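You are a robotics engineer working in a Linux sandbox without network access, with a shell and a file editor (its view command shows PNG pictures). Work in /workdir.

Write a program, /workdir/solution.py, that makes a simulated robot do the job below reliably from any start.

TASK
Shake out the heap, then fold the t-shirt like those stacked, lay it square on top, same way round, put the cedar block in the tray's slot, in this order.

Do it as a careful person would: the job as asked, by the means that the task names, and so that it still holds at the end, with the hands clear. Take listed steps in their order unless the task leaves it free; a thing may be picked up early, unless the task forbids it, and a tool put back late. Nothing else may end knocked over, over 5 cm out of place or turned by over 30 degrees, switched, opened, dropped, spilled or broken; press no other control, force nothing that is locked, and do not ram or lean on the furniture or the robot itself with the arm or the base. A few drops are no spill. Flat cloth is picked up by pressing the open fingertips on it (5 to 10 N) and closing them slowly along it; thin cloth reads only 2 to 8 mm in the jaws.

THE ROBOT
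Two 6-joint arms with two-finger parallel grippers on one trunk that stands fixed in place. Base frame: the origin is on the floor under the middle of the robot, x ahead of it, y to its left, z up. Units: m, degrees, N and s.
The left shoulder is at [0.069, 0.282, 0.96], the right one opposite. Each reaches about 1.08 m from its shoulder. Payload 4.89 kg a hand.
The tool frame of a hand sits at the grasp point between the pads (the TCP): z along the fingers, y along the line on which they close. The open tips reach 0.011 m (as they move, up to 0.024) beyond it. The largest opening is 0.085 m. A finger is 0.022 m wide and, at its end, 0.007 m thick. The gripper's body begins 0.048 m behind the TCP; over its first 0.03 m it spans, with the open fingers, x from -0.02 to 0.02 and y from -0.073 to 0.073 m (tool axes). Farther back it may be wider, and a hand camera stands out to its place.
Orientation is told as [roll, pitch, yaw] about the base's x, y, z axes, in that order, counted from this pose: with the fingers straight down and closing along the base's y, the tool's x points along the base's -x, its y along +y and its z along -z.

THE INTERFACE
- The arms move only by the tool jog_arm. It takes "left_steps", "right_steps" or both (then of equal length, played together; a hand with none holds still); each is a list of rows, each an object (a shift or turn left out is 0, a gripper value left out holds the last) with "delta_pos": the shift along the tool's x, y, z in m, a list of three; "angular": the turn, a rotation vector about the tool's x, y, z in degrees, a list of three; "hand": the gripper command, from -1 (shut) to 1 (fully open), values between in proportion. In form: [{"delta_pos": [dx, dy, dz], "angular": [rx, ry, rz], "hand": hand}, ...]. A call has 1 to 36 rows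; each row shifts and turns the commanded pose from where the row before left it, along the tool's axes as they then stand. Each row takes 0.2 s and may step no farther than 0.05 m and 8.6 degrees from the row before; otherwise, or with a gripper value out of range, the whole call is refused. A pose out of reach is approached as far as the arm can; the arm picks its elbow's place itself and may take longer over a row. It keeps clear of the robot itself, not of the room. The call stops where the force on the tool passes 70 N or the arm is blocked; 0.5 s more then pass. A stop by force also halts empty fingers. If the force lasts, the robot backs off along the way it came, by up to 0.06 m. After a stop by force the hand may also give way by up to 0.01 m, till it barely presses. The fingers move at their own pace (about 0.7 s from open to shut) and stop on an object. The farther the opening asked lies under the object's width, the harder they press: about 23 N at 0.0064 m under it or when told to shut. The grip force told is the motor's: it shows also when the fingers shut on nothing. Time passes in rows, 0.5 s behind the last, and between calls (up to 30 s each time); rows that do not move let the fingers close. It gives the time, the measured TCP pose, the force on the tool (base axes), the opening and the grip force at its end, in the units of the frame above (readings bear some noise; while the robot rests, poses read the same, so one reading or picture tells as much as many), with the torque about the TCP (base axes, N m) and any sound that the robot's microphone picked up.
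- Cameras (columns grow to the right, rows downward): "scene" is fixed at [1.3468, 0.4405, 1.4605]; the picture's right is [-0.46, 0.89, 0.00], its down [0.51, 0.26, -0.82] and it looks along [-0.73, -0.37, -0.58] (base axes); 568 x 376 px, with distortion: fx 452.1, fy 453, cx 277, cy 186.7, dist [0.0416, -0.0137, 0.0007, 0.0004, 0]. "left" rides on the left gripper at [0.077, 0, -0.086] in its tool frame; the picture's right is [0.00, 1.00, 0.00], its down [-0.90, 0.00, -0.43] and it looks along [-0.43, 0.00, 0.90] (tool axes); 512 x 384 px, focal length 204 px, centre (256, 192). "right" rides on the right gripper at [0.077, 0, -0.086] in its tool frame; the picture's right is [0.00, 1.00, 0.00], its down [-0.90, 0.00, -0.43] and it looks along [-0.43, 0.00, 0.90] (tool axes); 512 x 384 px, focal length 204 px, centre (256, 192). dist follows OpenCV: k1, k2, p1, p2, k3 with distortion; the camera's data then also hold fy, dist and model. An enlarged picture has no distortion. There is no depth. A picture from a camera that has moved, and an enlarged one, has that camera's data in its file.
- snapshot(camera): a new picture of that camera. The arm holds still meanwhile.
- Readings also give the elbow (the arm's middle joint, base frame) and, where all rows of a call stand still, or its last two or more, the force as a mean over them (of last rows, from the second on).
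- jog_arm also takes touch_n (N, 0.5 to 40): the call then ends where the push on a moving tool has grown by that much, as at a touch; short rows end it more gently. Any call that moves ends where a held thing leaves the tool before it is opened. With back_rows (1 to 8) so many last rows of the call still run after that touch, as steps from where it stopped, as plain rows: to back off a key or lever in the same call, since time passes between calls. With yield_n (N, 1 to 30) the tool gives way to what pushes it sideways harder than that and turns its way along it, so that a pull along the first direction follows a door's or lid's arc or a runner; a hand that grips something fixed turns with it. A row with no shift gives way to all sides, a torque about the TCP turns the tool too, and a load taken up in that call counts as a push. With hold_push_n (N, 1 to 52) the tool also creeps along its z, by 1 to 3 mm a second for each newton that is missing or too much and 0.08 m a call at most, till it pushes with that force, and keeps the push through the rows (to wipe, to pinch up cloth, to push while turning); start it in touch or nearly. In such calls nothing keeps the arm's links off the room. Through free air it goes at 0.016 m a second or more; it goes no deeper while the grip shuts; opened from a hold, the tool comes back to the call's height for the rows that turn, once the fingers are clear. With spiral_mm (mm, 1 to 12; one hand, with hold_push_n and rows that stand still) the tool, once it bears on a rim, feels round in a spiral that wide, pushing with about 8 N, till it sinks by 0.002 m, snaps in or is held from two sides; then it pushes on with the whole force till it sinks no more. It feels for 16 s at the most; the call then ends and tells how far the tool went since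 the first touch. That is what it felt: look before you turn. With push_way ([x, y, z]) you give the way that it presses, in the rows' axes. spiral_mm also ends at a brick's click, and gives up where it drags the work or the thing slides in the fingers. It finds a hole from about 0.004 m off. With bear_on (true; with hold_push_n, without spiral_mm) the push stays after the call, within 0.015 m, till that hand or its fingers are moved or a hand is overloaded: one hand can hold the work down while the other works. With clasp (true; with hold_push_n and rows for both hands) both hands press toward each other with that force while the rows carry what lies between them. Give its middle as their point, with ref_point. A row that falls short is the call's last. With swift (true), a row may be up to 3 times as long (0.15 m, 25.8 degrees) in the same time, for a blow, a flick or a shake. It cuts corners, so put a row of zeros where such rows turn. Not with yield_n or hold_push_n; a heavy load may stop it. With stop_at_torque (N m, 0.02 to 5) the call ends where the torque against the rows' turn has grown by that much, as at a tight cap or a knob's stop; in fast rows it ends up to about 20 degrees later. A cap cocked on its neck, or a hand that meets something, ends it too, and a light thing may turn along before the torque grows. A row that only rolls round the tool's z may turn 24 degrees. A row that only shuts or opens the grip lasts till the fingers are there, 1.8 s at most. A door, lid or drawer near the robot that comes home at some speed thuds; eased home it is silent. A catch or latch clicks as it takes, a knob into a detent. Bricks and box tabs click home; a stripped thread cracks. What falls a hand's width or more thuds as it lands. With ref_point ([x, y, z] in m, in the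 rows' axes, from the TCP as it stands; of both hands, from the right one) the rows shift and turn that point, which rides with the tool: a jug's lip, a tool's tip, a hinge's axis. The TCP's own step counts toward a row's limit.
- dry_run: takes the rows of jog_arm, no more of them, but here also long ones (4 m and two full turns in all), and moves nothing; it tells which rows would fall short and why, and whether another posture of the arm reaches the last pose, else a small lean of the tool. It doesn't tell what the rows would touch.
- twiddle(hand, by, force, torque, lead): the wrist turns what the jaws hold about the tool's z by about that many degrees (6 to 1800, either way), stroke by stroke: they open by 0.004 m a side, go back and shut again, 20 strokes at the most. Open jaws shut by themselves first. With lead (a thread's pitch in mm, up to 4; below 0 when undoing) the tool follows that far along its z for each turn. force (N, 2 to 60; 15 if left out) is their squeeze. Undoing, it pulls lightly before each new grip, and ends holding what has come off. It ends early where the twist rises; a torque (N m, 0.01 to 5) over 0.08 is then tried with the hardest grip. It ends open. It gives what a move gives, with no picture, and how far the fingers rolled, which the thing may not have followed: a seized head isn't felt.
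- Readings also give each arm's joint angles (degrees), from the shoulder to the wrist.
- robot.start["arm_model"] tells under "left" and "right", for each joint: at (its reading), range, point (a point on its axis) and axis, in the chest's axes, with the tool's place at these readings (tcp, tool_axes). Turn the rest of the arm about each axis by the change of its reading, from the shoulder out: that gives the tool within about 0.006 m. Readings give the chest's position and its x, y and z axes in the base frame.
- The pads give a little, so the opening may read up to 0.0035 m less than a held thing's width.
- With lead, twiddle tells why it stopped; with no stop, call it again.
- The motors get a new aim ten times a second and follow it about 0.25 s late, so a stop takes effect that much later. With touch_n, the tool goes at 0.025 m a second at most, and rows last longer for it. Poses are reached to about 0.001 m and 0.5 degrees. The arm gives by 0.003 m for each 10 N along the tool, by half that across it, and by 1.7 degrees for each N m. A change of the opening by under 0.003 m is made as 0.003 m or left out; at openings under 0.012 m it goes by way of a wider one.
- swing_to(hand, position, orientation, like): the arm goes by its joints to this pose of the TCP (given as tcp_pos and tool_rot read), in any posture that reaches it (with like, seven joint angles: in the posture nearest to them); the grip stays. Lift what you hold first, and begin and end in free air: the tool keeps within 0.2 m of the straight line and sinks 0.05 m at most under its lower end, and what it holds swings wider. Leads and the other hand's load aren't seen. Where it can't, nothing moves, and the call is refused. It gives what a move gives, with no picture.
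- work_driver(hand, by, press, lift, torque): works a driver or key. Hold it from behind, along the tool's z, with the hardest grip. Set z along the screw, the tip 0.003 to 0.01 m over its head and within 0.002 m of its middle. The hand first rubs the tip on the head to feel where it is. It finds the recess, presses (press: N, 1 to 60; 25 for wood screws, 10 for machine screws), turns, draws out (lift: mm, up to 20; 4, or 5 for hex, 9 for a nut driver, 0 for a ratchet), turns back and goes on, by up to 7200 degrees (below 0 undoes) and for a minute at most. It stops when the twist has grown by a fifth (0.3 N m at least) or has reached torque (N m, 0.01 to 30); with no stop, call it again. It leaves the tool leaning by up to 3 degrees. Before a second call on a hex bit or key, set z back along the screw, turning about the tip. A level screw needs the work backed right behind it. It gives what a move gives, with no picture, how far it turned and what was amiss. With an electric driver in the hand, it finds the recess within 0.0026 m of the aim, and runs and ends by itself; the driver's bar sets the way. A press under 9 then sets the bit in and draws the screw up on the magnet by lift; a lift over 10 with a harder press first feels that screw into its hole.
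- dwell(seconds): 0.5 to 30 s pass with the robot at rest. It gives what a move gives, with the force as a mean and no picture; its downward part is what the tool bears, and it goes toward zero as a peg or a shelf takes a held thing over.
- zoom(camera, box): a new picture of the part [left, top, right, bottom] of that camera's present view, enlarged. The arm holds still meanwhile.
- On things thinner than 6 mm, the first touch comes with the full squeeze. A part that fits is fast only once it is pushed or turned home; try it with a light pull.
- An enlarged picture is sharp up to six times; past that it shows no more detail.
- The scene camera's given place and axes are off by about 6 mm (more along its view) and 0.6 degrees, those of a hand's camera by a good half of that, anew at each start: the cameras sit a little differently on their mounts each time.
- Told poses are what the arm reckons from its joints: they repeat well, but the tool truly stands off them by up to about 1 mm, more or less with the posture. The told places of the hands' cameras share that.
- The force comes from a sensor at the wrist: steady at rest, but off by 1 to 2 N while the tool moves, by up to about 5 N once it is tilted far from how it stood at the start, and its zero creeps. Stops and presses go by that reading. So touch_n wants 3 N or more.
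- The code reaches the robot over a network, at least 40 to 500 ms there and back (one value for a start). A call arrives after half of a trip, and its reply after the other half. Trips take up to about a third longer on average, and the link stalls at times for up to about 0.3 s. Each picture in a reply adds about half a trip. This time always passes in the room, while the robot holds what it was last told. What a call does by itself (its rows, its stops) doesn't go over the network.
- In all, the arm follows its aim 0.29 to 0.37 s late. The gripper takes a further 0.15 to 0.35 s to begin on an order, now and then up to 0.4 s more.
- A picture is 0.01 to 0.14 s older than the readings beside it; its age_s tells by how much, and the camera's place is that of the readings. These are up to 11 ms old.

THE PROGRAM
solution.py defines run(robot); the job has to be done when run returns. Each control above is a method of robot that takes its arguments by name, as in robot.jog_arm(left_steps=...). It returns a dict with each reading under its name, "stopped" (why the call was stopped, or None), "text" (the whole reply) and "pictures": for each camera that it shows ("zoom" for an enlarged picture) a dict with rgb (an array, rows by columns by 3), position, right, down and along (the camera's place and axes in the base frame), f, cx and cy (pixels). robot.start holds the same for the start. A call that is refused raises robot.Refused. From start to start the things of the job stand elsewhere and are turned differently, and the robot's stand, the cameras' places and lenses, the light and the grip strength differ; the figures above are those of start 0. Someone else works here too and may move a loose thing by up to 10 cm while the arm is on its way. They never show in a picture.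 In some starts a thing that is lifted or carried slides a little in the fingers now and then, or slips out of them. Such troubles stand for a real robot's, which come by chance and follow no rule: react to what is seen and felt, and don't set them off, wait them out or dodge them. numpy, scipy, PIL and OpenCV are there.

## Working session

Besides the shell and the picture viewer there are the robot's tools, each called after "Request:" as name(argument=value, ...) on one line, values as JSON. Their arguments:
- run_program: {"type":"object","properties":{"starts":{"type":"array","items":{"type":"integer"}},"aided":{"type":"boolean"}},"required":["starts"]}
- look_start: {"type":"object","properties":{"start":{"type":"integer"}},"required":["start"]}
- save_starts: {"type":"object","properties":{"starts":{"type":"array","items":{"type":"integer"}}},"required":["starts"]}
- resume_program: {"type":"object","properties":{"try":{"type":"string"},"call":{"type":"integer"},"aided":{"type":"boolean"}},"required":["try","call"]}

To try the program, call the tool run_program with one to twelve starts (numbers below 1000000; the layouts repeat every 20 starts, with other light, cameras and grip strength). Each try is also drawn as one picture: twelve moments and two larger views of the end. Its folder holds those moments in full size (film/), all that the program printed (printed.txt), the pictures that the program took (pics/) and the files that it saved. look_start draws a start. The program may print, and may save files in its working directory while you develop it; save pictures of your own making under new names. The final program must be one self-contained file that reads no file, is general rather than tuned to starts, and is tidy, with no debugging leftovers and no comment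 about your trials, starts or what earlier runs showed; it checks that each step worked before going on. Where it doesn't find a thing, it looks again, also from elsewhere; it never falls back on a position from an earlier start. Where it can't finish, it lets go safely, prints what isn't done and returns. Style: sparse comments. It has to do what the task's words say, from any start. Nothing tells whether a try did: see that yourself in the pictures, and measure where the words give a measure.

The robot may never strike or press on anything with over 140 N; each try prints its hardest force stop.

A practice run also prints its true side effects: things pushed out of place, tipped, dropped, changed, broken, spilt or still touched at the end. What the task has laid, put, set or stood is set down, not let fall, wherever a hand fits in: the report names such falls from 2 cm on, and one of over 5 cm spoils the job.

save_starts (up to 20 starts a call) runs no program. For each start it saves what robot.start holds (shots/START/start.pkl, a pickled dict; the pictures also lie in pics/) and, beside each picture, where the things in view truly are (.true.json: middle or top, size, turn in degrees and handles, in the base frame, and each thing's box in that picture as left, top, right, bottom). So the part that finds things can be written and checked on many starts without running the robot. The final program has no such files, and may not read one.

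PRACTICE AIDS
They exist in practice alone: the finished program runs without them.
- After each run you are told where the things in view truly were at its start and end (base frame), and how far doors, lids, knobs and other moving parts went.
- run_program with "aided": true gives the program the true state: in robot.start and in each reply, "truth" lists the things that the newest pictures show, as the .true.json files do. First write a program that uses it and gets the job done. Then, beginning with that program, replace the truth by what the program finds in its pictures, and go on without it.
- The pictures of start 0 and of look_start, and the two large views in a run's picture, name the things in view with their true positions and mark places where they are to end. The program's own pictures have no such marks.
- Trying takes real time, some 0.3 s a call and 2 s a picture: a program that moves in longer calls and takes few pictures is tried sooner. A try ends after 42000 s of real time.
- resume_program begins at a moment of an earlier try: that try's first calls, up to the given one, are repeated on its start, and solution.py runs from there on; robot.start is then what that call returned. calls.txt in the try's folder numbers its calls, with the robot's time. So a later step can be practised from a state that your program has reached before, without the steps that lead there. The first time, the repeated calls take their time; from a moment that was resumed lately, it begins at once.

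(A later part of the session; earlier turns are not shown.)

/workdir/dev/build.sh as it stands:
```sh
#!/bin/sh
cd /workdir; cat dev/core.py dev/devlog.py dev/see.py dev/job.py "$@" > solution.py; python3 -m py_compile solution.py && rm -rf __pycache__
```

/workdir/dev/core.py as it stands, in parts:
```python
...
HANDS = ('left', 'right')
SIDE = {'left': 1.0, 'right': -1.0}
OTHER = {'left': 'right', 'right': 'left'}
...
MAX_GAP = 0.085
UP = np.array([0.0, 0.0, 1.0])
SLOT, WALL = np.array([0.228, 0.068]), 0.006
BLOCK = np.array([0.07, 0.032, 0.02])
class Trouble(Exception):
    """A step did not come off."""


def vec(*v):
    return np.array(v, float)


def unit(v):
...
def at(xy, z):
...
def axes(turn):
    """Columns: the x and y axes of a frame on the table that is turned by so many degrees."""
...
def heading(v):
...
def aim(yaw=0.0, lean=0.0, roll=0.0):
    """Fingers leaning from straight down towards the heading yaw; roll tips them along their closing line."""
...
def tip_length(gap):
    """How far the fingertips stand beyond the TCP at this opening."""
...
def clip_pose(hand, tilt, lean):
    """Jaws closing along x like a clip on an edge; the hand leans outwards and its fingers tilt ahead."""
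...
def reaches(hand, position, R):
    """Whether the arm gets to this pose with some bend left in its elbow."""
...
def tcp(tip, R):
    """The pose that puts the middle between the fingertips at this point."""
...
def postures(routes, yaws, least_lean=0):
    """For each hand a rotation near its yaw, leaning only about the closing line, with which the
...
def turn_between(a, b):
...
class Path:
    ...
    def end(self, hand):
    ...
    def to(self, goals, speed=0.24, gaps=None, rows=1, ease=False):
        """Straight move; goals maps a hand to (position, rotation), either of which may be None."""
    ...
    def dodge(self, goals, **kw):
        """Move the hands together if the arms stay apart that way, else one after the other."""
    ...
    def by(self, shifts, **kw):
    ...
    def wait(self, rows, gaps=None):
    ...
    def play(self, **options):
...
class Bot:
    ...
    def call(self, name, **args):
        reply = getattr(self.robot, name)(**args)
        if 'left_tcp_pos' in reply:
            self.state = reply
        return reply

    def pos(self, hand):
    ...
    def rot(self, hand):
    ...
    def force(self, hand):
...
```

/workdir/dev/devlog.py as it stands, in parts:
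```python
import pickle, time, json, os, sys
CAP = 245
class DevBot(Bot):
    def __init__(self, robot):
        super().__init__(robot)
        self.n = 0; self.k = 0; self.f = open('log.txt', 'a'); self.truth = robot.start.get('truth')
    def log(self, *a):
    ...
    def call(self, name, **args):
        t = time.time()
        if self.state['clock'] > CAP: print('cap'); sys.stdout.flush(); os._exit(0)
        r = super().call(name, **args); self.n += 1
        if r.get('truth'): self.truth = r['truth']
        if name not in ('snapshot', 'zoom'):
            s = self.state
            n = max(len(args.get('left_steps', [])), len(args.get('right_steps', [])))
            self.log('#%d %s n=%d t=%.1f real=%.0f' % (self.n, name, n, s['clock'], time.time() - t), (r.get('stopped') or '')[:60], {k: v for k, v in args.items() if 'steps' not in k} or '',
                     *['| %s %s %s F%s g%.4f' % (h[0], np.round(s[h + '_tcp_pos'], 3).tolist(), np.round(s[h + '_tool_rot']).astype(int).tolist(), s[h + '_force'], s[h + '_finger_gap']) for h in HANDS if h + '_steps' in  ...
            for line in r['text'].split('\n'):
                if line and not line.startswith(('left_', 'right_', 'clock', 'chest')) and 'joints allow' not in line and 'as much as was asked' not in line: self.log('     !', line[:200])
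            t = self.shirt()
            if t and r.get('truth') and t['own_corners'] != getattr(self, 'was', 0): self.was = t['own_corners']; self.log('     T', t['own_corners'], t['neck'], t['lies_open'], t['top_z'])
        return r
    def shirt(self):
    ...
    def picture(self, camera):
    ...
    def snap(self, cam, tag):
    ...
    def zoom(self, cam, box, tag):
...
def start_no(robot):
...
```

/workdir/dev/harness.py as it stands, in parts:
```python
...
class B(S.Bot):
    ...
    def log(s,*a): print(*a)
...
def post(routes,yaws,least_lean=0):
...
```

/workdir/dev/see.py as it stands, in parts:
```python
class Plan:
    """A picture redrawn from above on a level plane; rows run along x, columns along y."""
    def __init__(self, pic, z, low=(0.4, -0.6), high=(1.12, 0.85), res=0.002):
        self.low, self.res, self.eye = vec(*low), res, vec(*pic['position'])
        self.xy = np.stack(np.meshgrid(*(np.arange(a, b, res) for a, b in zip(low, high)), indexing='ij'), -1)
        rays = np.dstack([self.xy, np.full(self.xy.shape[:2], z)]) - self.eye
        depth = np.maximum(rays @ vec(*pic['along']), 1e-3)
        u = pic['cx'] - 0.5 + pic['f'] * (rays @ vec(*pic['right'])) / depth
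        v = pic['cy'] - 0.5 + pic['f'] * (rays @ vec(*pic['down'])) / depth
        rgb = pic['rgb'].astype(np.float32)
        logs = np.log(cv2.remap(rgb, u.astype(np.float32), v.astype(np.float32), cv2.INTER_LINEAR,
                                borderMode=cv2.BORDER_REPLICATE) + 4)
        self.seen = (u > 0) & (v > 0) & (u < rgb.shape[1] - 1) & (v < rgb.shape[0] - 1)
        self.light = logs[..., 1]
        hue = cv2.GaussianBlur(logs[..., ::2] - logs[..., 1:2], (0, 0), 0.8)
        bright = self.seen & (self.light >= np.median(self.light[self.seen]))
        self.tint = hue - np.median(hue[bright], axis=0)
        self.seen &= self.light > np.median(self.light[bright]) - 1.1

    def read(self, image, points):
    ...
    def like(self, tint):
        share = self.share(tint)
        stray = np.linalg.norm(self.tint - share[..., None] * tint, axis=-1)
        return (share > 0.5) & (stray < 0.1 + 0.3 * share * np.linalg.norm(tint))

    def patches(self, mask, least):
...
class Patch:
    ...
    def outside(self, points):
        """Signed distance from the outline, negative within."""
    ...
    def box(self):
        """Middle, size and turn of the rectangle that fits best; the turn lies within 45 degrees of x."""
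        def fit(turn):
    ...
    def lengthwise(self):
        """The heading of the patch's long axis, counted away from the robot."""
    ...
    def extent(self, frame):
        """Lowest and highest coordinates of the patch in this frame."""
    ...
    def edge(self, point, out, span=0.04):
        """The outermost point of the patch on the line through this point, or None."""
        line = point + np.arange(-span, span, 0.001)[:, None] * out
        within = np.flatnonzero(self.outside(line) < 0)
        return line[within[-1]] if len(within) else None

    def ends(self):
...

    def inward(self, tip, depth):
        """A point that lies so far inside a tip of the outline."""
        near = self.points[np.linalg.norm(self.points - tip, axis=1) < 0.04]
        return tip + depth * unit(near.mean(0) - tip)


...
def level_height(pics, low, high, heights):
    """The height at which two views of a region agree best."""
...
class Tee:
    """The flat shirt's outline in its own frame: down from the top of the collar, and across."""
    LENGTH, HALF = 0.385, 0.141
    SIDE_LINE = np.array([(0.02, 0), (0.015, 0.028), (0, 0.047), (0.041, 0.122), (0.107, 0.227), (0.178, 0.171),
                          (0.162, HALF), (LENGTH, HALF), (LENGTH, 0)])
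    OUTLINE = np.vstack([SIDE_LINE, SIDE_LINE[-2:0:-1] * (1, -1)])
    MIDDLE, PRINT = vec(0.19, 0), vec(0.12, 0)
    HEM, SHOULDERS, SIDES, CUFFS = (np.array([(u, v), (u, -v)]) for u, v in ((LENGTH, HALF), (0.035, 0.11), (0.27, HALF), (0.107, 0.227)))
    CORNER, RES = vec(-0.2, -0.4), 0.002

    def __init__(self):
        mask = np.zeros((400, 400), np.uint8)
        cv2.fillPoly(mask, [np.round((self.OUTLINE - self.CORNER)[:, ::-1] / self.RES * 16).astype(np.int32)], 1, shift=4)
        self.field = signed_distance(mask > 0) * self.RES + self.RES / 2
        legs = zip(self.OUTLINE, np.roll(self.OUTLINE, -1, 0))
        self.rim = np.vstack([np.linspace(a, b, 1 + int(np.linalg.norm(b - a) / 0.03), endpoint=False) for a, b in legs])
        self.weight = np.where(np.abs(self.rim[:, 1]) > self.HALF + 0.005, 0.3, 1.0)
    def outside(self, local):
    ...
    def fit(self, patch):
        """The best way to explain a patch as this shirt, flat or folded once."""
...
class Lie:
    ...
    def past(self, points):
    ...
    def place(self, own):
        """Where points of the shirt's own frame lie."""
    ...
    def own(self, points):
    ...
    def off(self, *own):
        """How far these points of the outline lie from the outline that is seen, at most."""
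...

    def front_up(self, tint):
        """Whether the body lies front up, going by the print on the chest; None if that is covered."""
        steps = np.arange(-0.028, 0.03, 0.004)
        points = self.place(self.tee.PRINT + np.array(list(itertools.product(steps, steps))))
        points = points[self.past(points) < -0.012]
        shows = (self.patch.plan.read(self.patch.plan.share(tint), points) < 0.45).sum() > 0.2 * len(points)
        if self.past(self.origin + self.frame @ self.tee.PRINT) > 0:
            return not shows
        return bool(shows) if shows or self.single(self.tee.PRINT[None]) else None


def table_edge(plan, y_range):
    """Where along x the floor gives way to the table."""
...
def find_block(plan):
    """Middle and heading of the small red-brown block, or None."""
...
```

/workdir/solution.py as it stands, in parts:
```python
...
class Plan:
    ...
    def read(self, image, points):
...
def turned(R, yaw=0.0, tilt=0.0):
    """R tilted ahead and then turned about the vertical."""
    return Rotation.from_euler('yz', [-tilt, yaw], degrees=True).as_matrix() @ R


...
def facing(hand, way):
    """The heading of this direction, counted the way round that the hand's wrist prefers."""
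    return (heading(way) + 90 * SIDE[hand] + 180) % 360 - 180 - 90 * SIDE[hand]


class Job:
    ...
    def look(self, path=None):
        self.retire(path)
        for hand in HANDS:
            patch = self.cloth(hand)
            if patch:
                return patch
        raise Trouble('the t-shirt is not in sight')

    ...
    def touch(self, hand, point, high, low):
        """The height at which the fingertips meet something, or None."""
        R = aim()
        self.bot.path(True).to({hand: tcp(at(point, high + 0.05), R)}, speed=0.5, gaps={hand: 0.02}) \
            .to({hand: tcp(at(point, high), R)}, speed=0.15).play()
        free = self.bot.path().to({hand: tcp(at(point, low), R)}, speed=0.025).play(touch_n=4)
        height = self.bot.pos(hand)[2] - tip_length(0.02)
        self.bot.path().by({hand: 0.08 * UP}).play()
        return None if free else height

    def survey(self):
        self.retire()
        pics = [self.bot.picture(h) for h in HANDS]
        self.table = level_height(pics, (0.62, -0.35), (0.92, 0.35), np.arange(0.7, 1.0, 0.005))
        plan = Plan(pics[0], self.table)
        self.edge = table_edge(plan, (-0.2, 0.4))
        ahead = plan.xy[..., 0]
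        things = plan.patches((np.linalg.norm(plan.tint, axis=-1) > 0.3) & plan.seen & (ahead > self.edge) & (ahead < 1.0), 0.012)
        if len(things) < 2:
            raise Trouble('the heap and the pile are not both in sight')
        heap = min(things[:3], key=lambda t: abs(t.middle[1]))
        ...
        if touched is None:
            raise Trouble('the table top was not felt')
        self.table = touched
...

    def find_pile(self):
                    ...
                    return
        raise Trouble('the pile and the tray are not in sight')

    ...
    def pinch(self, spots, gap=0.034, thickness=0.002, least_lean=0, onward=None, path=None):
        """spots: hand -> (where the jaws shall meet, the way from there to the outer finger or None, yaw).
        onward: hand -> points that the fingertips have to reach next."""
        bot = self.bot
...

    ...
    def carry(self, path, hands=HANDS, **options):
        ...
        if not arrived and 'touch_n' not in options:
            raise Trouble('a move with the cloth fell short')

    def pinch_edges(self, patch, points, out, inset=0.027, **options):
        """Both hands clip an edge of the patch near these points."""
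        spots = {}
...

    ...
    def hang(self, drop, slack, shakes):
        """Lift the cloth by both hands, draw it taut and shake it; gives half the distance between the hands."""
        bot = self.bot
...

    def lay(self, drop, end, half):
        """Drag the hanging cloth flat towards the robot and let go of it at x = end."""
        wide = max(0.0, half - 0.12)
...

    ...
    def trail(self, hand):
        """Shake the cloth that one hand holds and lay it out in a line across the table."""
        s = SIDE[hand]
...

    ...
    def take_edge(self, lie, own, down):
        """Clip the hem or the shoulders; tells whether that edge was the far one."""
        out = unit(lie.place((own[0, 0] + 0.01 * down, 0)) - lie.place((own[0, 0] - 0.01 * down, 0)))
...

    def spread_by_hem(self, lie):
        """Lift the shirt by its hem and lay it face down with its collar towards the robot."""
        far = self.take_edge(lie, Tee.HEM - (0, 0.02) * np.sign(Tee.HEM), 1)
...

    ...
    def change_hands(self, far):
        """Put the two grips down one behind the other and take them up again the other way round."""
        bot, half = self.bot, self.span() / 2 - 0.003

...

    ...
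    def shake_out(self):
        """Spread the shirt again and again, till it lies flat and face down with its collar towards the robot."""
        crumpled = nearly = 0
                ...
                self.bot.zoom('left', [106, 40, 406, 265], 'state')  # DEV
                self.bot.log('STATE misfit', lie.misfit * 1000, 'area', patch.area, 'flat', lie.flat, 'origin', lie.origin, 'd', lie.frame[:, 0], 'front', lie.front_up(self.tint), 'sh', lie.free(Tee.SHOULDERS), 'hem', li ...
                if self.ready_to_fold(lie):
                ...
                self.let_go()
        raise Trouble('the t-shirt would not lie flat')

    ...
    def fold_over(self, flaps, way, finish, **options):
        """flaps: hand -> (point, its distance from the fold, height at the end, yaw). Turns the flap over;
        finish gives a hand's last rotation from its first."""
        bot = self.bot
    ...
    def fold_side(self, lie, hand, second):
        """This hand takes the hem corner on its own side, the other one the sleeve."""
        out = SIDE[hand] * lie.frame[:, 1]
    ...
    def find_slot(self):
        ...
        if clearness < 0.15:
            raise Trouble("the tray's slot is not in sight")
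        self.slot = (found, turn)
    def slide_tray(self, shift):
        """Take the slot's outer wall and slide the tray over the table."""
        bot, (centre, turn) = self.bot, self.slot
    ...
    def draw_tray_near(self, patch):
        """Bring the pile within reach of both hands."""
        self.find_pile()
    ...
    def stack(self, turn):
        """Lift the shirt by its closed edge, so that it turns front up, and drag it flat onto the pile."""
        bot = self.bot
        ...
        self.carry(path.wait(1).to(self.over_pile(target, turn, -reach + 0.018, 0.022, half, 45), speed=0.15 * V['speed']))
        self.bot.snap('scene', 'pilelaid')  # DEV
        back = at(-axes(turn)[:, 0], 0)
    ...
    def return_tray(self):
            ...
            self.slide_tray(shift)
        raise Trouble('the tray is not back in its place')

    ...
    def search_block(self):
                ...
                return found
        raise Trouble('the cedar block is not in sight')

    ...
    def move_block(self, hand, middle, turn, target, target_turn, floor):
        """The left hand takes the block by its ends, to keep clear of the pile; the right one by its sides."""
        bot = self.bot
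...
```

View /workdir/pics/m5.png

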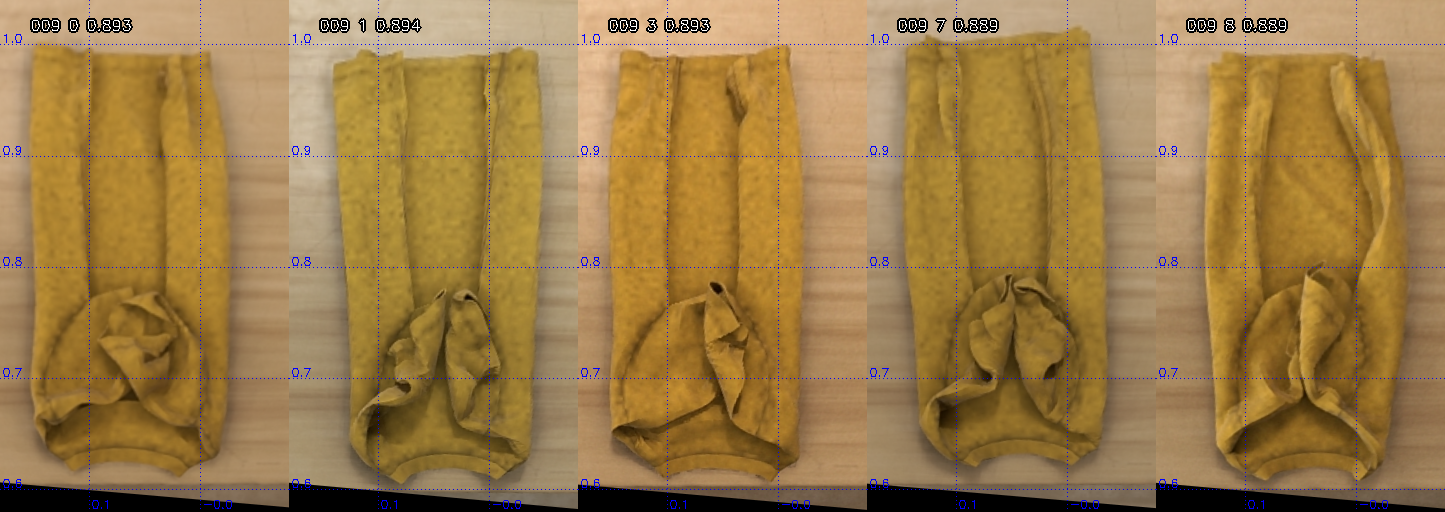

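```bash
cd /workdir; for s in 0 1 2 3 7 8; do python3 - <<E
import re
t=[float(m) for m in re.findall(r'real=(\d+)',open('runs/010_start$s/log.txt').read())]
print($s,sum(t))
E
done; ls -l --time-style=full-iso runs/010_start*/log.txt runs/010_start0/solution.py | awk '{print $7,$9}'; cat dev/fake.py dev/harness.py dev/t10.py
```

```text
0 4662.0
1 5102.0
2 4172.0
3 4702.0
7 3512.0
8 3806.0
12:47:50.594419827 runs/010_start0/log.txt
11:28:23.203432425 runs/010_start0/solution.py
12:54:12.324171001 runs/010_start1/log.txt
12:40:21.650407597 runs/010_start2/log.txt
12:49:01.202166229 runs/010_start3/log.txt
12:28:19.006425038 runs/010_start7/log.txt
12:34:02.142439511 runs/010_start8/log.txt
"""Kinematics-only stand-in: checks row limits, reach and hand clearance."""
import sys,pickle,os,json
sys.path.insert(0,'/workdir/dev')
from tools import *
class Refused(Exception): pass
class Fake:
    Refused=Refused
    def __init__(s,n=0,truth=None,render=None):
        s.start=pickle.load(open(f'/workdir/shots/{n}/start.pkl','rb'))
        T={}
        for c in ['scene','left','right']:
            for t in json.load(open(f'/workdir/shots/{n}/pics/000_{c}.true.json'))['things']: T[t['name']]=t
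        s.start['truth']=list(T.values());s.truthf=truth;s.render=render
        s.arm={h:Arm(h) for h in ('left','right')};s.t=0
        s.q={h:np.array(s.start[h+'_joint angles'])[[0,1,3,4,5,6]] for h in s.arm}
        s.p={h:np.array(s.start[h+'_tcp_pos']) for h in s.arm};s.R={h:rpy(*s.start[h+'_tool_rot']) for h in s.arm}
        s.g={h:0.085 for h in s.arm};s.n=0
    def reply(s):
        r={'stopped':None,'text':'','clock':s.t,'pictures':{}}
        for h in s.arm:
            r[h+'_tcp_pos']=s.p[h].tolist();r[h+'_tool_rot']=Rot.from_matrix(s.R[h]@R0).as_euler('xyz',degrees=True).tolist()
            r[h+'_force']=[0,0,0];r[h+'_finger_gap']=max(s.g[h],0.005);r[h+'_joint angles']=np.insert(s.q[h],2,0).tolist();r[h+'_grasp_force']=0;r[h+'_wrist_torque']=[0,0,0]
        r['truth']=s.truthf(s) if s.truthf else s.start['truth']
        return r
    def caps(s,h):
        p,R,pts,ax=s.arm[h].fk(s.q[h]);w=p-0.242*R[:,2]
        return [(p+0.015*R[:,2],p-0.04*R[:,2],0.02),(p-0.07*R[:,2],w,0.05),(w,pts[4],0.055),(pts[4],pts[3],0.055),(pts[3],pts[2],0.055),(p+R@[0.07,0,-0.09],p+R@[0.03,0,-0.1],0.025)]
    def jog_arm(s,left_steps=None,right_steps=None,swift=False,**k):
        S={h:v for h,v in (('left',left_steps),('right',right_steps)) if v}
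        n=len(next(iter(S.values())));assert n<=36 and all(len(v)==n for v in S.values());s.n+=1
        warn={}
        for i in range(n):
            for h,v in S.items():
                d=np.array(v[i].get('delta_pos',[0,0,0]));a=np.array(v[i].get('angular',[0,0,0]))
                assert np.linalg.norm(d)<=(0.15 if swift else 0.05) and np.linalg.norm(a)<=(25.8 if swift else 8.6),(d,a)
                s.p[h]=s.p[h]+s.R[h]@d;s.R[h]=s.R[h]@Rot.from_rotvec(a,degrees=True).as_matrix()
                if 'hand' in v[i]: s.g[h]=(v[i]['hand']+1)/2*0.085
                q,e=s.arm[h].ik(s.p[h],s.R[h],s.q[h],30)
                if np.abs(q-s.q[h]).max()>(45 if swift else 25): warn[h+' jump']=(i,np.round(q-s.q[h]))
                s.q[h]=q
                if e>1e-3 or q[2]<10: warn[h+' reach']=(i,np.round(s.p[h],3),round(e,3),np.round(q))
                if abs(q[4])<15 or abs(q[4])>165: warn[h+' wrist']=(i,np.round(q))
                for j,(a_,b_,r) in enumerate(s.caps(h)[1:]):
                    for c in (a_,b_):
                        if c[0]+r>0.605 and c[2]-r<0.85: warn[h+' table']=(i,j,np.round(c,3))
            t=np.linspace(0,1,8)[:,None]
            m=min(np.linalg.norm((a+t*(b-a))[:,None]-(c+t*(d-c))[None],axis=2).min()-r1-r2 for a,b,r1 in s.caps('left') for c,d,r2 in s.caps('right'))
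            if m<0.005: warn['arms']=(i,round(m,3))
        if warn: print('WARN call',s.n,warn)
        s.t+=0.2*n+0.8
        return s.reply()
    def dwell(s,seconds):
        s.t+=seconds+0.3;s.n+=1;return s.reply()
    def snapshot(s,camera):
        s.t+=0.4;s.n+=1;p=dict(s.start['pictures'][camera])
        if camera!='scene':
            R=s.R[camera];p.update(position=s.p[camera]+R@[0.077,0,-0.086],right=R@[0,1,0],down=R@[-0.9023,0,-0.4311],along=R@[-0.4311,0,0.9023])
        if s.render: p['rgb']=s.render(s,p)
        return {'stopped':None,'text':'','pictures':{camera:p}}
    def zoom(s,camera,box):
        p=s.snapshot(camera)['pictures'][camera];k=512/(box[2]-box[0])
        p.update(f=p['f']*k,cx=(p['cx']-box[0])*k,cy=(p['cy']-box[1])*k)
        if s.render: p['rgb']=s.render(s,p)
        return {'stopped':None,'text':'','pictures':{'zoom':p}}
def loadsol(path='/workdir/solution.py'):
    import importlib.util
    sp=importlib.util.spec_from_file_location('sol',path);m=importlib.util.module_from_spec(sp);sp.loader.exec_module(m);return m
import os; os.makedirs('/tmp/fk',exist_ok=True); os.chdir('/tmp/fk')
from fake import *
S=loadsol(); vec=S.vec
np.set_printoptions(precision=3,suppress=True,linewidth=170)
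base=load('/workdir/runs/005_start7/p15_flat_left.png')
def synth(polys,z=0.856,printat=None):
    c=dict(base); im=np.zeros_like(base['rgb']); im[:]=(205,170,130)
    for P in polys: cv2.fillPoly(im,[np.round((project(c,np.c_[P,np.full(len(P),z)])-0.5)*16).astype(np.int32)],(190,145,58),cv2.LINE_AA,4)
    if printat is not None: cv2.circle(im,tuple(int(v) for v in project(c,np.r_[printat,z])),10,(220,220,220),-1)
    c['rgb']=im; return c
def tee(o,turn): return vec(*o)+S.Tee.OUTLINE@S.axes(turn).T
def rect(x0,x1,y0,y1): return np.array([(x0,y0),(x1,y0),(x1,y1),(x0,y1)])
class B(S.Bot):
    queue=[]
    def picture(s,cam): return s.queue.pop(0) if len(s.queue)>1 else s.queue[0]
    def log(s,*a): print(*a)
    def snap(s,*a): pass
    def zoom(s,*a): pass
def job(*pics):
    F=Fake(0); b=B(F); b.queue=list(pics); J=S.Job(b); J.tint=vec(0.085,-0.62); J.pile_tint=vec(-0.44,-0.06)
    J.pile=(vec(0.782,0.549),-3.0); J.pile_top=0.919; J.pile_size=vec(0.197,0.18); J.slot=J.tray_home=(vec(0.772,0.398),-4.0); J.retire(); F.t=0
    return J,F
def real(s,p): return load(glob.glob(f'/workdir/runs/005_start{s}/{p}*left.png')[0])

_p=S.postures
def post(routes,yaws,least_lean=0):
    r=_p(routes,yaws,least_lean)
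    print('   postures',{h:(np.round(routes[h][0][:2],2).tolist(),'want',round(yaws[h]),'yaw',round(S.heading(R[:,1])-90),'lean',round(np.degrees(np.arcsin(-R[2,0])))) for h,R in r.items()})
    return r
S.postures=post
from harness import *
def case(name,pics,f):
    print('==',name); J,F=job(*pics)
    try: f(J)
    except S.Trouble as e: print('TROUBLE',e)
    print('   t=%.1f calls=%d'%(F.t,F.n))
def r9(s,n,r='009'): return load(glob.glob(f'/workdir/runs/{r}_start{s}/p{n:02d}_look*.png')[0])
lie=lambda J:J.tee.fit(J.look())
side=synth([tee((0.785,0.32),-90)])
case('hem',[r9(1,8)],lambda J:J.spread_by_hem(lie(J)))
case('hem swap',[r9(3,8),side],lambda J:J.spread_by_hem(lie(J)))
case('hem again',[r9(1,14)],lambda J:J.spread_by_hem(lie(J)))
case('hem again swap',[synth([tee((0.61,0.05),0)],printat=(0.73,0.05)),side],lambda J:J.spread_by_hem(lie(J)))
case('hem near swap',[synth([tee((0.99,0.05),180)]),side],lambda J:J.spread_by_hem(lie(J)))
case('diag',[real(1,'p12')],lambda J:J.spread_by_shoulders(lie(J)))
for taper,roll,down in ((0.018,35,0.12),(0.026,45,0.105)):
  for x,y,a in ((0.605,0.05,0),(0.62,0.03,3),(0.6,0.08,-3)):
    S.V.update(taper=taper,roll=roll,down=down)
    O=S.Tee.OUTLINE; w=0.09-taper; lim=0.088+(w-0.088)*(O[:,0]-0.12)/0.245
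    H=O.copy(); H[:,1]=np.minimum(O[:,1],lim); H2=H.copy(); H2[:,1]=np.maximum(H[:,1],-lim)
    P=lambda Q: synth([vec(x,y)+Q@S.axes(a).T])
    case('fold',[P(O),P(H),P(H2),P(rect(0,0.2,-0.088,0.088))],lambda J:J.fold(lie(J)))
def st(J):
    J.pile=(vec(0.73,0.35),6.0); J.stack(0.0)
for S.V['speed'] in (1.0,1.7): case('stack',[synth([rect(0.605,0.805,-0.038,0.138)])],st)
```

```bash
cd /workdir; cp dev/job.py dev/job_010.py; cp dev/see.py dev/see_010.py; cp dev/core.py dev/core_010.py
python3 - <<'E'
import re
def sub(path, pairs):
    s=open(path).read()
    for a,b in pairs:
        assert s.count(a)==1,(path,a,s.count(a))
        s=s.replace(a,b)
    open(path,'w').write(s)
sub('dev/core.py',[
('''    """A step did not come off."""
''','''    """A step did not come off."""


class Missed(Trouble):
    """A grip did not take hold; nothing has been moved."""
'''),
('''        reply = getattr(self.robot, name)(**args)
''','''        try:
            reply = getattr(self.robot, name)(**args)
        except self.robot.Refused as refusal:
            raise Trouble('a move was refused: %s' % refusal) from refusal
'''),
])
sub('dev/see.py',[
('''        self.seen = (u > 0) & (v > 0) & (u < rgb.shape[1] - 1) & (v < rgb.shape[0] - 1)
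''','''        self.pictured = (u > 0) & (v > 0) & (u < rgb.shape[1] - 1) & (v < rgb.shape[0] - 1)
'''),
('''        bright = self.seen & (self.light >= np.median(self.light[self.seen]))
''','''        bright = self.pictured & (self.light >= np.median(self.light[self.pictured]))
'''),
('''        self.seen &= self.light > np.median(self.light[bright]) - 1.1
''','''        self.seen = self.pictured & (self.light > np.median(self.light[bright]) - 1.1)
'''),
('''        return (share > 0.5) & (stray''','''        return self.pictured & (share > 0.5) & (stray'''),
('''        """The outermost point of the patch on the line through this point, or None."""
        line = point + np.arange(-span, span, 0.001)[:, None] * out
        within = np.flatnonzero(self.outside(line) < 0)
        return line[within[-1]] if len(within) else None
''','''        """The outermost point of the patch on the line through this point."""
        line = point + np.arange(-span, span, 0.001)[:, None] * out
        within = np.flatnonzero(self.outside(line) < 0)
        if not len(within):
            raise Trouble('an edge of the cloth is not where it was expected')
        return line[within[-1]]
'''),
('''    HEM, SHOULDERS, SIDES, CUFFS = (np.array([(u, v), (u, -v)]) for u, v in ((LENGTH, HALF), (0.035, 0.11), (0.27, HALF), (0.107, 0.227)))
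''','''    COLLAR, SHOULDERS, CUFFS, SIDES, FLANKS, HEM = (np.array([(u, v), (u, -v)]) for u, v in (
        (0.004, 0.047), (0.035, 0.11), (0.107, 0.227), (0.27, HALF), (0.34, HALF), (LENGTH, HALF)))
'''),
('''    def front_up(self, tint):''','''    def unfolded(self, *own):
        """Whether these points of the outline show where they would on a flat shirt."""
        points = self.origin + np.vstack(own) @ self.frame.T
        return self.past(points).max() < 0.005 and np.abs(self.patch.outside(points)).max() < 0.014

    def front_up(self, tint):'''),
('''    def inward(self, tip, depth):''','''    def deepest(self):
        return self.points[np.argmin(self.outside(self.points))]

    def inward(self, tip, depth):'''),
])
E
cat > dev/job.py <<'E'


def turned(R, yaw=0.0, tilt=0.0):
    """R tilted ahead and then turned about the vertical."""
    return Rotation.from_euler('yz', [-tilt, yaw], degrees=True).as_matrix() @ R


def blend(a, b, share):
    return a @ Rotation.from_rotvec(share * turn_between(a, b), degrees=True).as_matrix()


def facing(hand, way):
    """The heading of this direction, counted the way round that the hand's wrist prefers."""
    return (heading(way) + 90 * SIDE[hand] + 180) % 360 - 180 - 90 * SIDE[hand]


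def both(value):
    return dict.fromkeys(HANDS, value)


def persist(step, *args):
    """Do a step, and up to twice more if its grip misses."""
    for _ in range(2):
        try:
            return step(*args)
        except Missed as miss:
            print('Gripping again:', miss)
    return step(*args)
V = dict(taper=0.022, wide=0.005, dab=True, redo=False)  # DEV


class Job:
    def __init__(self, bot):
        self.bot, self.tee = bot, Tee()
        self.table, self.edge, self.line = 0.85, 0.6, 0.05
        self.tint = self.pile_tint = self.pile = self.pile_top = self.pile_size = self.slot = self.tray_home = None

    # Looking

    def posts(self):
        return {'left': (vec(0.72, self.line + 0.07, self.table + 0.4), aim(-5, 5)),
                'right': (vec(0.6, self.line - 0.3, self.table + 0.33), aim(20, 10))}

    def aside(self, hand):
        return {hand: (vec(0.55, 0.35 * SIDE[hand], self.table + 0.33), aim())}

    def retire(self, path=None):
        if path or any(np.linalg.norm(self.bot.pos(h) - post[0]) > 0.02 for h, post in self.posts().items()):
            (path or self.bot.path(True)).dodge(self.posts(), speed=0.55, gaps=both(MAX_GAP)).play()

    def hover(self, hand, point, height):
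        """A picture from above this point."""
        spot = vec(point[0] + 0.02, point[1], self.table + height)
        R = next((R for R in (aim(0, lean) for lean in range(0, 40, 5)) if reaches(hand, spot, R)), aim(0, 40))
        self.bot.path(True).to({hand: (spot, R)}, speed=0.5, gaps={hand: MAX_GAP}).play()
        return self.bot.picture(hand)

    def views(self):
        """Pictures of the table from one place after the other."""
        self.retire()
        yield self.bot.picture('left')
        yield self.bot.picture('right')
        for hand in HANDS:
            yield self.hover(hand, vec(self.edge + 0.12, 0.35 * SIDE[hand]), 0.4)

    def cloth(self, pic, height=0.006):
        plan = Plan(pic, self.table + height)
        return next((patch for patch in plan.patches(plan.like(self.tint), 0.003) if patch.middle[0] > self.edge - 0.03), None)

    def look(self, height=0.006):
        for pic in self.views():
            patch = self.cloth(pic, height)
            if patch:
                self.retire()
                return patch
        raise Trouble('the t-shirt is not in sight')

    def touch(self, hand, point, high, low):
        """The height at which the fingertips meet something, or None."""
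        R = aim()
        self.bot.path(True).to({hand: tcp(at(point, high + 0.05), R)}, speed=0.5, gaps={hand: 0.02}) \
            .to({hand: tcp(at(point, high), R)}, speed=0.15).play()
        free = self.bot.path().to({hand: tcp(at(point, low), R)}, speed=0.025).play(touch_n=4)
        height = self.bot.pos(hand)[2] - tip_length(0.02)
        self.bot.path().by({hand: 0.08 * UP}).play()
        return None if free else height

    def survey(self):
        """Find the table, the heap and the pile."""
        views = self.views()
        pics = [next(views), next(views)]
        self.table = level_height(pics, (0.62, -0.35), (0.92, 0.35), np.arange(0.7, 1.0, 0.005))
        for pic in itertools.chain(pics[:1], views):
            plan = Plan(pic, self.table)
            self.edge = table_edge(plan, (-0.2, 0.4))
            near = plan.seen & (plan.xy[..., 0] > self.edge) & (plan.xy[..., 0] < self.edge + 0.4)
            things = plan.patches(near & (np.linalg.norm(plan.tint, axis=-1) > 0.3), 0.012)
            if len(things) > 1:
                break
        else:
            raise Trouble('the heap and the pile are not both in sight')
        heap = min(things[:3], key=lambda t: abs(t.middle[1]))
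        pile = next(t for t in things if t is not heap)
        self.tint, self.pile_tint = heap.tint, pile.tint
        bare = max((vec(self.edge + 0.05, y) for y in np.arange(0, 0.21, 0.05)), key=heap.outside)
        touched = self.touch('left', bare, self.table + 0.025, self.table - 0.025)
        if touched is None:
            raise Trouble('the table top was not felt')
        self.table, self.pile_top = touched, touched + 0.07
        self.pile = (plan.eye[:2] + (pile.middle - plan.eye[:2]) * 0.87, 0.0)
        self.find_pile()
        touched = self.touch('left', self.pile[0], self.table + 0.12, self.table + 0.02)
        self.pile_top = touched + 0.001 if touched else self.pile_top
        self.find_pile()
        self.bot.log('survey', self.table, self.edge, self.tint, self.pile_tint, self.pile, self.pile_top, self.pile_size, self.slot)  # DEV

    def find_pile(self):
        for shift in ((0, -0.05), (0, -0.15), (-0.05, 0.08), (0, -0.25)):
            pic = self.hover('left', self.pile[0] + shift, 0.3)
            plan = Plan(pic, self.pile_top - 0.012)
            for patch in plan.patches(plan.like(self.pile_tint), 0.015):
                middle, size, turn = patch.box()
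                rims = Plan(pic, self.table + 0.018, middle - 0.26, middle + 0.26, 0.001)
                centre, slot_turn, clearness = find_slot(rims, middle, turn, np.arange(-0.18, -0.125, 0.002))
                if clearness > 0.15:
                    self.pile, self.pile_size, self.slot = (middle, (turn + slot_turn) / 2), size + 0.012, (centre, slot_turn)
                    return
        raise Trouble('the pile and the tray are not in sight')

    def find_slot(self):
        centre, turn = self.slot
        for shift in ((0, 0.02), (-0.06, -0.04), (0.06, 0.02)):
            rims = Plan(self.hover('left', centre + shift, 0.3), self.table + 0.018, centre - 0.26, centre + 0.26, 0.001)
            found, found_turn, clearness = find_slot(rims, centre + (shift[0], 0), turn, np.arange(-0.11, 0.11, 0.002))
            if clearness > 0.15:
                self.slot, self.pile = (found, found_turn), (self.pile[0] + found - centre, self.pile[1])
                return
        raise Trouble("the tray's slot is not in sight")

    # Taking hold of cloth

    def pinch(self, spots, gap=0.034, thickness=0.002, least_lean=0, onward=None, path=None, feel_from=0.0):
        """spots: hand -> (where the jaws shall meet, the way from there to the outer finger or None, yaw).
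        onward: hand -> points that the fingertips have to reach next."""
        bot = self.bot
        routes = {}
        for h, (point, out, _) in spots.items():
            first = at(point if out is None else point + gap / 2 * out, self.table)
            routes[h] = [first, first + (0.065 + feel_from) * UP] + (onward[h] if onward else [])
        rotations = postures(routes, {h: spot[2] for h, spot in spots.items()}, least_lean)
        low, slide = {}, {}
        for h, (point, out, _) in spots.items():
            R = rotations[h]
            across = unit(R[:2, 1])
            slide[h] = np.zeros(3) if out is None else at(-gap / 2 * across * np.sign(across @ out), 0)
            rise = thickness + 0.011 * abs(R[2, 0]) + 0.004
            low[h] = (at(point, self.table + rise) - slide[h] - tip_length(gap) * R[:, 2], R)
        path = path or bot.path(True)
        path.dodge({h: (p + (0.055 + feel_from) * UP, R) for h, (p, R) in low.items()}, speed=0.55, gaps=dict.fromkeys(spots, gap))
        arrived = path.wait(1).to({h: (p + feel_from * UP, R) for h, (p, R) in low.items()}, speed=0.15).play()
        if arrived and feel_from:
            bot.path().to(low, speed=0.025).play(touch_n=5)
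        if arrived:
            push = {h: bot.force(h)[2] for h in spots}
            path = bot.path().by({h: -np.clip(0.0003 * (8 - push[h]) + 0.004 * (push[h] < 3), -0.004, 0.0064) * UP for h in spots}).wait(1)
            for k in range(5, -1, -1):
                path.by({h: slide[h] / 6 for h in spots}, gaps=dict.fromkeys(spots, gap * k / 6))
            path.wait(1, dict.fromkeys(spots, 0.0)).play()
        if not all(map(self.holds, spots)):
            bot.path().wait(2, dict.fromkeys(spots, gap)).by(dict.fromkeys(spots, 0.1 * UP)).play()
            raise Missed('a hand got no hold of the cloth')

    def holds(self, hand):
        return 0.001 < self.bot.gap(hand) < 0.02

    def carry(self, path, hands=HANDS, **options):
        arrived = path.play(**options)
        for h in hands:
            if not self.holds(h):
                raise Trouble('the %s hand has lost the cloth' % h)
        if not arrived and 'touch_n' not in options:
            raise Trouble('a move with the cloth fell short')

    def pinch_edges(self, patch, points, out, inset=0.027, **options):
        """Both hands clip an edge of the patch near these points."""
        self.pinch({h: (patch.edge(point, out) - inset * out, out, facing(h, points[OTHER[h]] - point))
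                    for h, point in points.items()}, **options)

    def grip_point(self, patch, tip):
        """A point a little inside this tip of the outline that lies on the bare table."""
        x, y = patch.points.T
        points = patch.points[(x > self.edge + 0.025) & (y < self.slot[0][1] - 0.07)]
        if not len(points):
            raise Trouble('the t-shirt does not lie on the table')
        cost = np.linalg.norm(points - patch.inward(tip, 0.02), axis=1) + 3 * np.maximum(patch.outside(points) + 0.006, 0)
        return points[cost.argmin()]

    def last_holder(self):
        """Raise the hands and open all but one that still holds cloth; gives that hand or None."""
        bot = self.bot
        hand = next(filter(self.holds, HANDS), None)
        path = bot.path().wait(2, {h: 0.05 for h in HANDS if h != hand})
        path.by({h: max(0.0, self.table + 0.2 - bot.pos(h)[2]) * UP for h in HANDS}).play()
        return hand

    def put_down(self, hand):
        """Lower the cloth that hangs from one hand onto the free part of the table."""
        s, y = SIDE[hand], self.line - 0.07
        path = self.bot.path(True).to(self.aside(OTHER[hand]), speed=0.5).by({hand: vec(-0.03, 0, 0.1)})
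        path.to({hand: (vec(0.73, y, self.table + 0.48), aim(-30 * s, 60))}, speed=0.25).wait(2)
        path.to({hand: (vec(0.76, y, self.table + 0.08), aim(-45 * s, 20))}, speed=0.25).play()
        self.bot.path().wait(2, {hand: 0.06}).by({hand: 0.12 * UP}).play()

    # Shaking out

    def shake(self, path, hands):
        for stroke in (1, -1, 1, -1):
            path.by(dict.fromkeys(hands, stroke * vec(-0.055, 0, 0.12)), speed=0.7).wait(1)
        return path.wait(1)

    def pair(self, x, y, height, half, tilt, lean=10):
        return {h: tcp(vec(x, y + SIDE[h] * half, self.table + height), clip_pose(h, tilt, lean)) for h in HANDS}

    def span(self):
        tips = [self.bot.pos(h) + 0.024 * self.bot.rot(h)[:, 2] for h in HANDS]
        return np.linalg.norm(tips[0] - tips[1])

    def hang(self, drop, slack):
        """Lift the cloth by both hands, draw it taut and shake it; gives half the distance between the hands."""
        bot = self.bot
        path = bot.path(True).by(both(0.055 * UP))
        path.to(self.pair(0.79, self.line + 0.02, drop + 0.06, self.span() / 2 - 0.004, 45), speed=0.35)
        self.carry(self.shake(path, HANDS) if slack > 0.1 else path)
        self.bot.snap('scene', 'lifted')  # DEV
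        pull = min(slack, 0.225 - self.span() / 2)
        if pull > 0.003:
            self.carry(bot.path().by({h: vec(0, SIDE[h] * pull, 0) for h in HANDS}, speed=0.025), touch_n=3)
        self.carry(self.shake(bot.path(True).by({h: vec(0, -SIDE[h] * 0.005, 0) for h in HANDS}), HANDS))
        self.bot.snap('scene', 'hang')  # DEV
        return self.span() / 2

    def lay(self, drop, end, half):
        """Drag the hanging cloth flat towards the robot and let go of it at x = end."""
        wide = max(0.0, half - 0.12)
        path = self.bot.path(True).to(self.pair(self.edge + 0.425 - 0.7 * wide, self.line + wide, drop, half, 65), speed=0.3)
        self.carry(path.wait(1).to(self.pair(end, self.line, 0.022, half, 30), speed=0.28))
        path = self.bot.path(True).wait(1, both(0.04))
        self.retire(path.by(both(vec(-0.035, 0, 0.012)), speed=0.1).by(both(vec(-0.01, 0, 0.09))))

    def lay_ahead(self, drop, half):
        """Dab the hanging shirt on the table, which bends its sleeves to the side that will lie up.
        Then draw it onto the table over the edge, and let go when its lower end has come up."""
        path = self.bot.path(True)
        if V['dab']:  # DEV
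          path.to(self.pair(self.edge + 0.26, self.line, drop + 0.02, half, 50), speed=0.3).wait(1)
          path.to(self.pair(self.edge + 0.04, self.line, drop - 0.2, half, 25, 15), speed=0.28).wait(1)
          self.carry(path)  # DEV
          self.bot.snap('scene', 'dab')  # DEV
          path = self.bot.path(True)  # DEV
        path.to(self.pair(self.edge - 0.06, self.line, drop + 0.04, half, 25, 15), speed=0.35, ease=True).wait(1)
        path.to(self.pair(self.edge - 0.04, self.line, drop, half, 25, 15), speed=0.2)
        self.carry(path.to(self.pair(self.edge + drop + 0.012, self.line, 0.016, half, 25, 20), speed=0.28))
        self.bot.snap('scene', 'ahead')  # DEV
        path = self.bot.path(True).wait(1, both(0.03))
        self.retire(path.by(both(vec(0.02, 0, 0.004)), speed=0.08).by(both(vec(-0.015, 0, 0.055))))

    def trail(self, hand):
        """Shake the cloth that one hand holds and lay it out in a line across the table."""
        s = SIDE[hand]
        path = self.bot.path(True).by({hand: 0.06 * UP}).to(self.aside(OTHER[hand]), speed=0.5)
        path.to({hand: (vec(0.74, self.line, self.table + 0.44), aim(-25 * s, 60))}, speed=0.4)
        self.shake(path, [hand]).to({hand: (vec(0.73, self.line - 0.16 * s, self.table + 0.45), aim(-35 * s, 65))}, speed=0.3)
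        path.to({hand: (vec(0.76, self.line + 0.02 * s, self.table + 0.24), aim(-40 * s, 40))}, speed=0.3)
        self.carry(path.to({hand: (vec(0.78, self.line + 0.23 * s, self.table + 0.06), clip_pose(hand, 0, 20))}, speed=0.3), [hand])

    def spread_by_ends(self, patch):
        ends = dict(zip(HANDS, sorted(patch.ends(), key=lambda p: -p[1])))
        spots = {h: (self.grip_point(patch, ends[h]), None, facing(h, ends[OTHER[h]] - ends[h])) for h in HANDS}
        self.pinch(spots, gap=0.045, thickness=0.004, least_lean=15)
        self.lay(0.3, self.edge + 0.05, self.hang(0.33, 0.15))

    def spread_by_lowest(self, hand):
        """Hang the shirt from this hand and take what hung lowest with the other, till two far corners are held."""
        bot = self.bot
        for k in range(3):
            take = OTHER[hand]
            self.trail(hand)
            patch = self.cloth(self.hover(take, vec(self.edge + 0.1, self.line + 0.12 * SIDE[take]), 0.36))
            if patch is None:
                raise Trouble('the t-shirt is not in sight')
            reach = patch.rim - bot.pos(hand)[:2]
            tip = patch.rim[np.argmax(np.linalg.norm(reach, axis=1) * (reach[:, 1] * SIDE[take] > 0))]
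            self.pinch({take: (self.grip_point(patch, tip), None, facing(take, bot.pos(hand)[:2] - tip))}, gap=0.04, least_lean=15)
            if self.span() > 0.37 or k == 2:
                break
            bot.path().wait(2, {hand: MAX_GAP}).by({hand: 0.1 * UP}).play()
            hand = take
        self.lay(0.3, self.edge + 0.05, self.hang(0.33, 0.08))

    def spread_by_one_end(self, patch, which):
        point = self.grip_point(patch, sorted(patch.ends(), key=lambda p: abs(p[0] - 0.76))[which])
        hand = 'left' if point[1] > self.line else 'right'
        self.pinch({hand: (point, None, -30 * SIDE[hand])}, gap=0.045, thickness=0.004)
        self.spread_by_lowest(hand)

    def take_edge(self, lie, own, down):
        """Clip the hem or the shoulders; tells whether that edge was the far one."""
        out = unit(lie.place((own[0, 0] + 0.01 * down, 0)) - lie.place((own[0, 0] - 0.01 * down, 0)))
        left, right = sorted(lie.place(own), key=lambda p: -p[1])
        self.pinch_edges(lie.patch, {'left': left, 'right': right}, out)
        return out[0] * (left - right)[1] > out[1] * (left - right)[0]

    def spread_by_hem(self, lie):
        """Lift the shirt by its hem and lay it face down with its collar towards the robot."""
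        far = self.take_edge(lie, Tee.HEM - (0, 0.02) * np.sign(Tee.HEM), 1)
        if lie.front_up(self.tint) == far:
            self.change_hands('left' if far else 'right')
        self.lay_ahead(0.365, self.hang(0.365, 0.02))

    def spread_by_shoulders(self, lie):
        self.take_edge(lie, Tee.SHOULDERS, -1)
        self.lay(0.335, self.edge + 0.06, self.hang(0.345, 0.02))

    def change_hands(self, far):
        """Put the two grips down one behind the other and take them up again the other way round."""
        bot, half = self.bot, self.span() / 2 - 0.003

        def tips(share, shift, height):
            across = axes(-90 * SIDE[far] * share)[:, 1]
            return {h: at((self.edge + 0.185, self.line + shift) + SIDE[h] * half * across, self.table + height) for h in HANDS}

        last = postures({h: [tips(1, -0.09, 0.02)[h], tips(1, -0.115, 0.08)[h]] for h in HANDS},
                        {h: -90 * SIDE[h] - 90 * SIDE[far] for h in HANDS})
        path = bot.path(True).by(both(0.055 * UP))
        for share, shift, height in ((0.33, 0.07, 0.27), (0.67, 0.01, 0.16), (1, -0.09, 0.02)):
            path.to({h: tcp(tip, turned(turned(last[h], 90 * SIDE[far] * (1 - share)), tilt=45 * (1 - share)))
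                     for h, tip in tips(share, shift, height).items()}, speed=0.3)
        self.carry(path)
        points = {OTHER[h]: bot.pos(h)[:2] + 0.024 * bot.rot(h)[:2, 2] for h in HANDS}
        path = bot.path(True).wait(1, both(0.04)).by(both(vec(0, -0.025, 0.005)), speed=0.1).by(both(0.055 * UP))
        apart = {h: (vec(0.76, self.line - 0.05 + SIDE[h] * 0.17, self.table + 0.25), clip_pose(h, 15, 0)) for h in HANDS}
        self.retire(path.dodge(apart, speed=0.5))
        patch = self.look()
        self.pinch_edges(patch, points, vec(0, -1), path=bot.path(True).to(apart, speed=0.55))

    def ready_to_fold(self, lie):
        if not (lie.misfit < 0.011 and lie.frame[0, 0] > 0.98 and lie.unfolded(Tee.COLLAR, Tee.SHOULDERS, Tee.SIDES, Tee.FLANKS)):
            return False
        low, high = lie.patch.extent(np.eye(2))
        return (lie.front_up(self.tint) is False and low[0] > self.edge - 0.015 and high[0] < self.edge + 0.425
                and abs(lie.patch.middle[1] - self.line) < 0.04)

    def shake_out(self, fresh):
        """Spread the shirt again and again, till it lies flat and face down with its collar towards the robot."""
        hand, troubles, nearly = None, 0, 0
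        for _ in range(14):
            try:
                if hand:
                    self.spread_by_lowest(hand)
                else:
                    self.clear_block()
                    lie = self.tee.fit(self.look())
                    self.bot.zoom('left', [106, 40, 406, 265], 'state')  # DEV
                    self.bot.log('STATE misfit', lie.misfit * 1000, 'area', lie.patch.area, 'flat', lie.flat, 'origin', lie.origin, 'd', lie.frame[:, 0], 'front', lie.front_up(self.tint), 'sh', lie.free(Tee.SHOULDERS), 'hem', lie.free(Tee.HEM), 'off', vec(*[lie.off(x) for x in (Tee.COLLAR, Tee.HEM, Tee.SIDES, Tee.CUFFS)]), self.ready_to_fold(lie))  # DEV
                    if self.ready_to_fold(lie):
                        nearly += 1
                        if nearly > 1 or lie.off(Tee.CUFFS) < 0.052:
                            return lie
                    if troubles < 2 and lie.free(Tee.HEM):
                        self.spread_by_hem(lie)
                    elif troubles < 2 and lie.free(Tee.SHOULDERS):
                        self.spread_by_shoulders(lie)
                    elif fresh:
                        fresh = False
                        self.spread_by_ends(lie.patch)
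                    else:
                        self.spread_by_one_end(lie.patch, troubles % 2)
                hand, troubles = None, 0
            except Trouble as trouble:
                print('Spreading the t-shirt again:', trouble)
                self.bot.log('TROUBLE', trouble)  # DEV
                hand, troubles = self.last_holder(), troubles + 1
                if hand and troubles > 2:
                    self.put_down(hand)
                    hand = None
        raise Trouble('the t-shirt would not lie flat')

    # Folding

    def arc(self, point, radius, way, height, share):
        angle = share * math.pi
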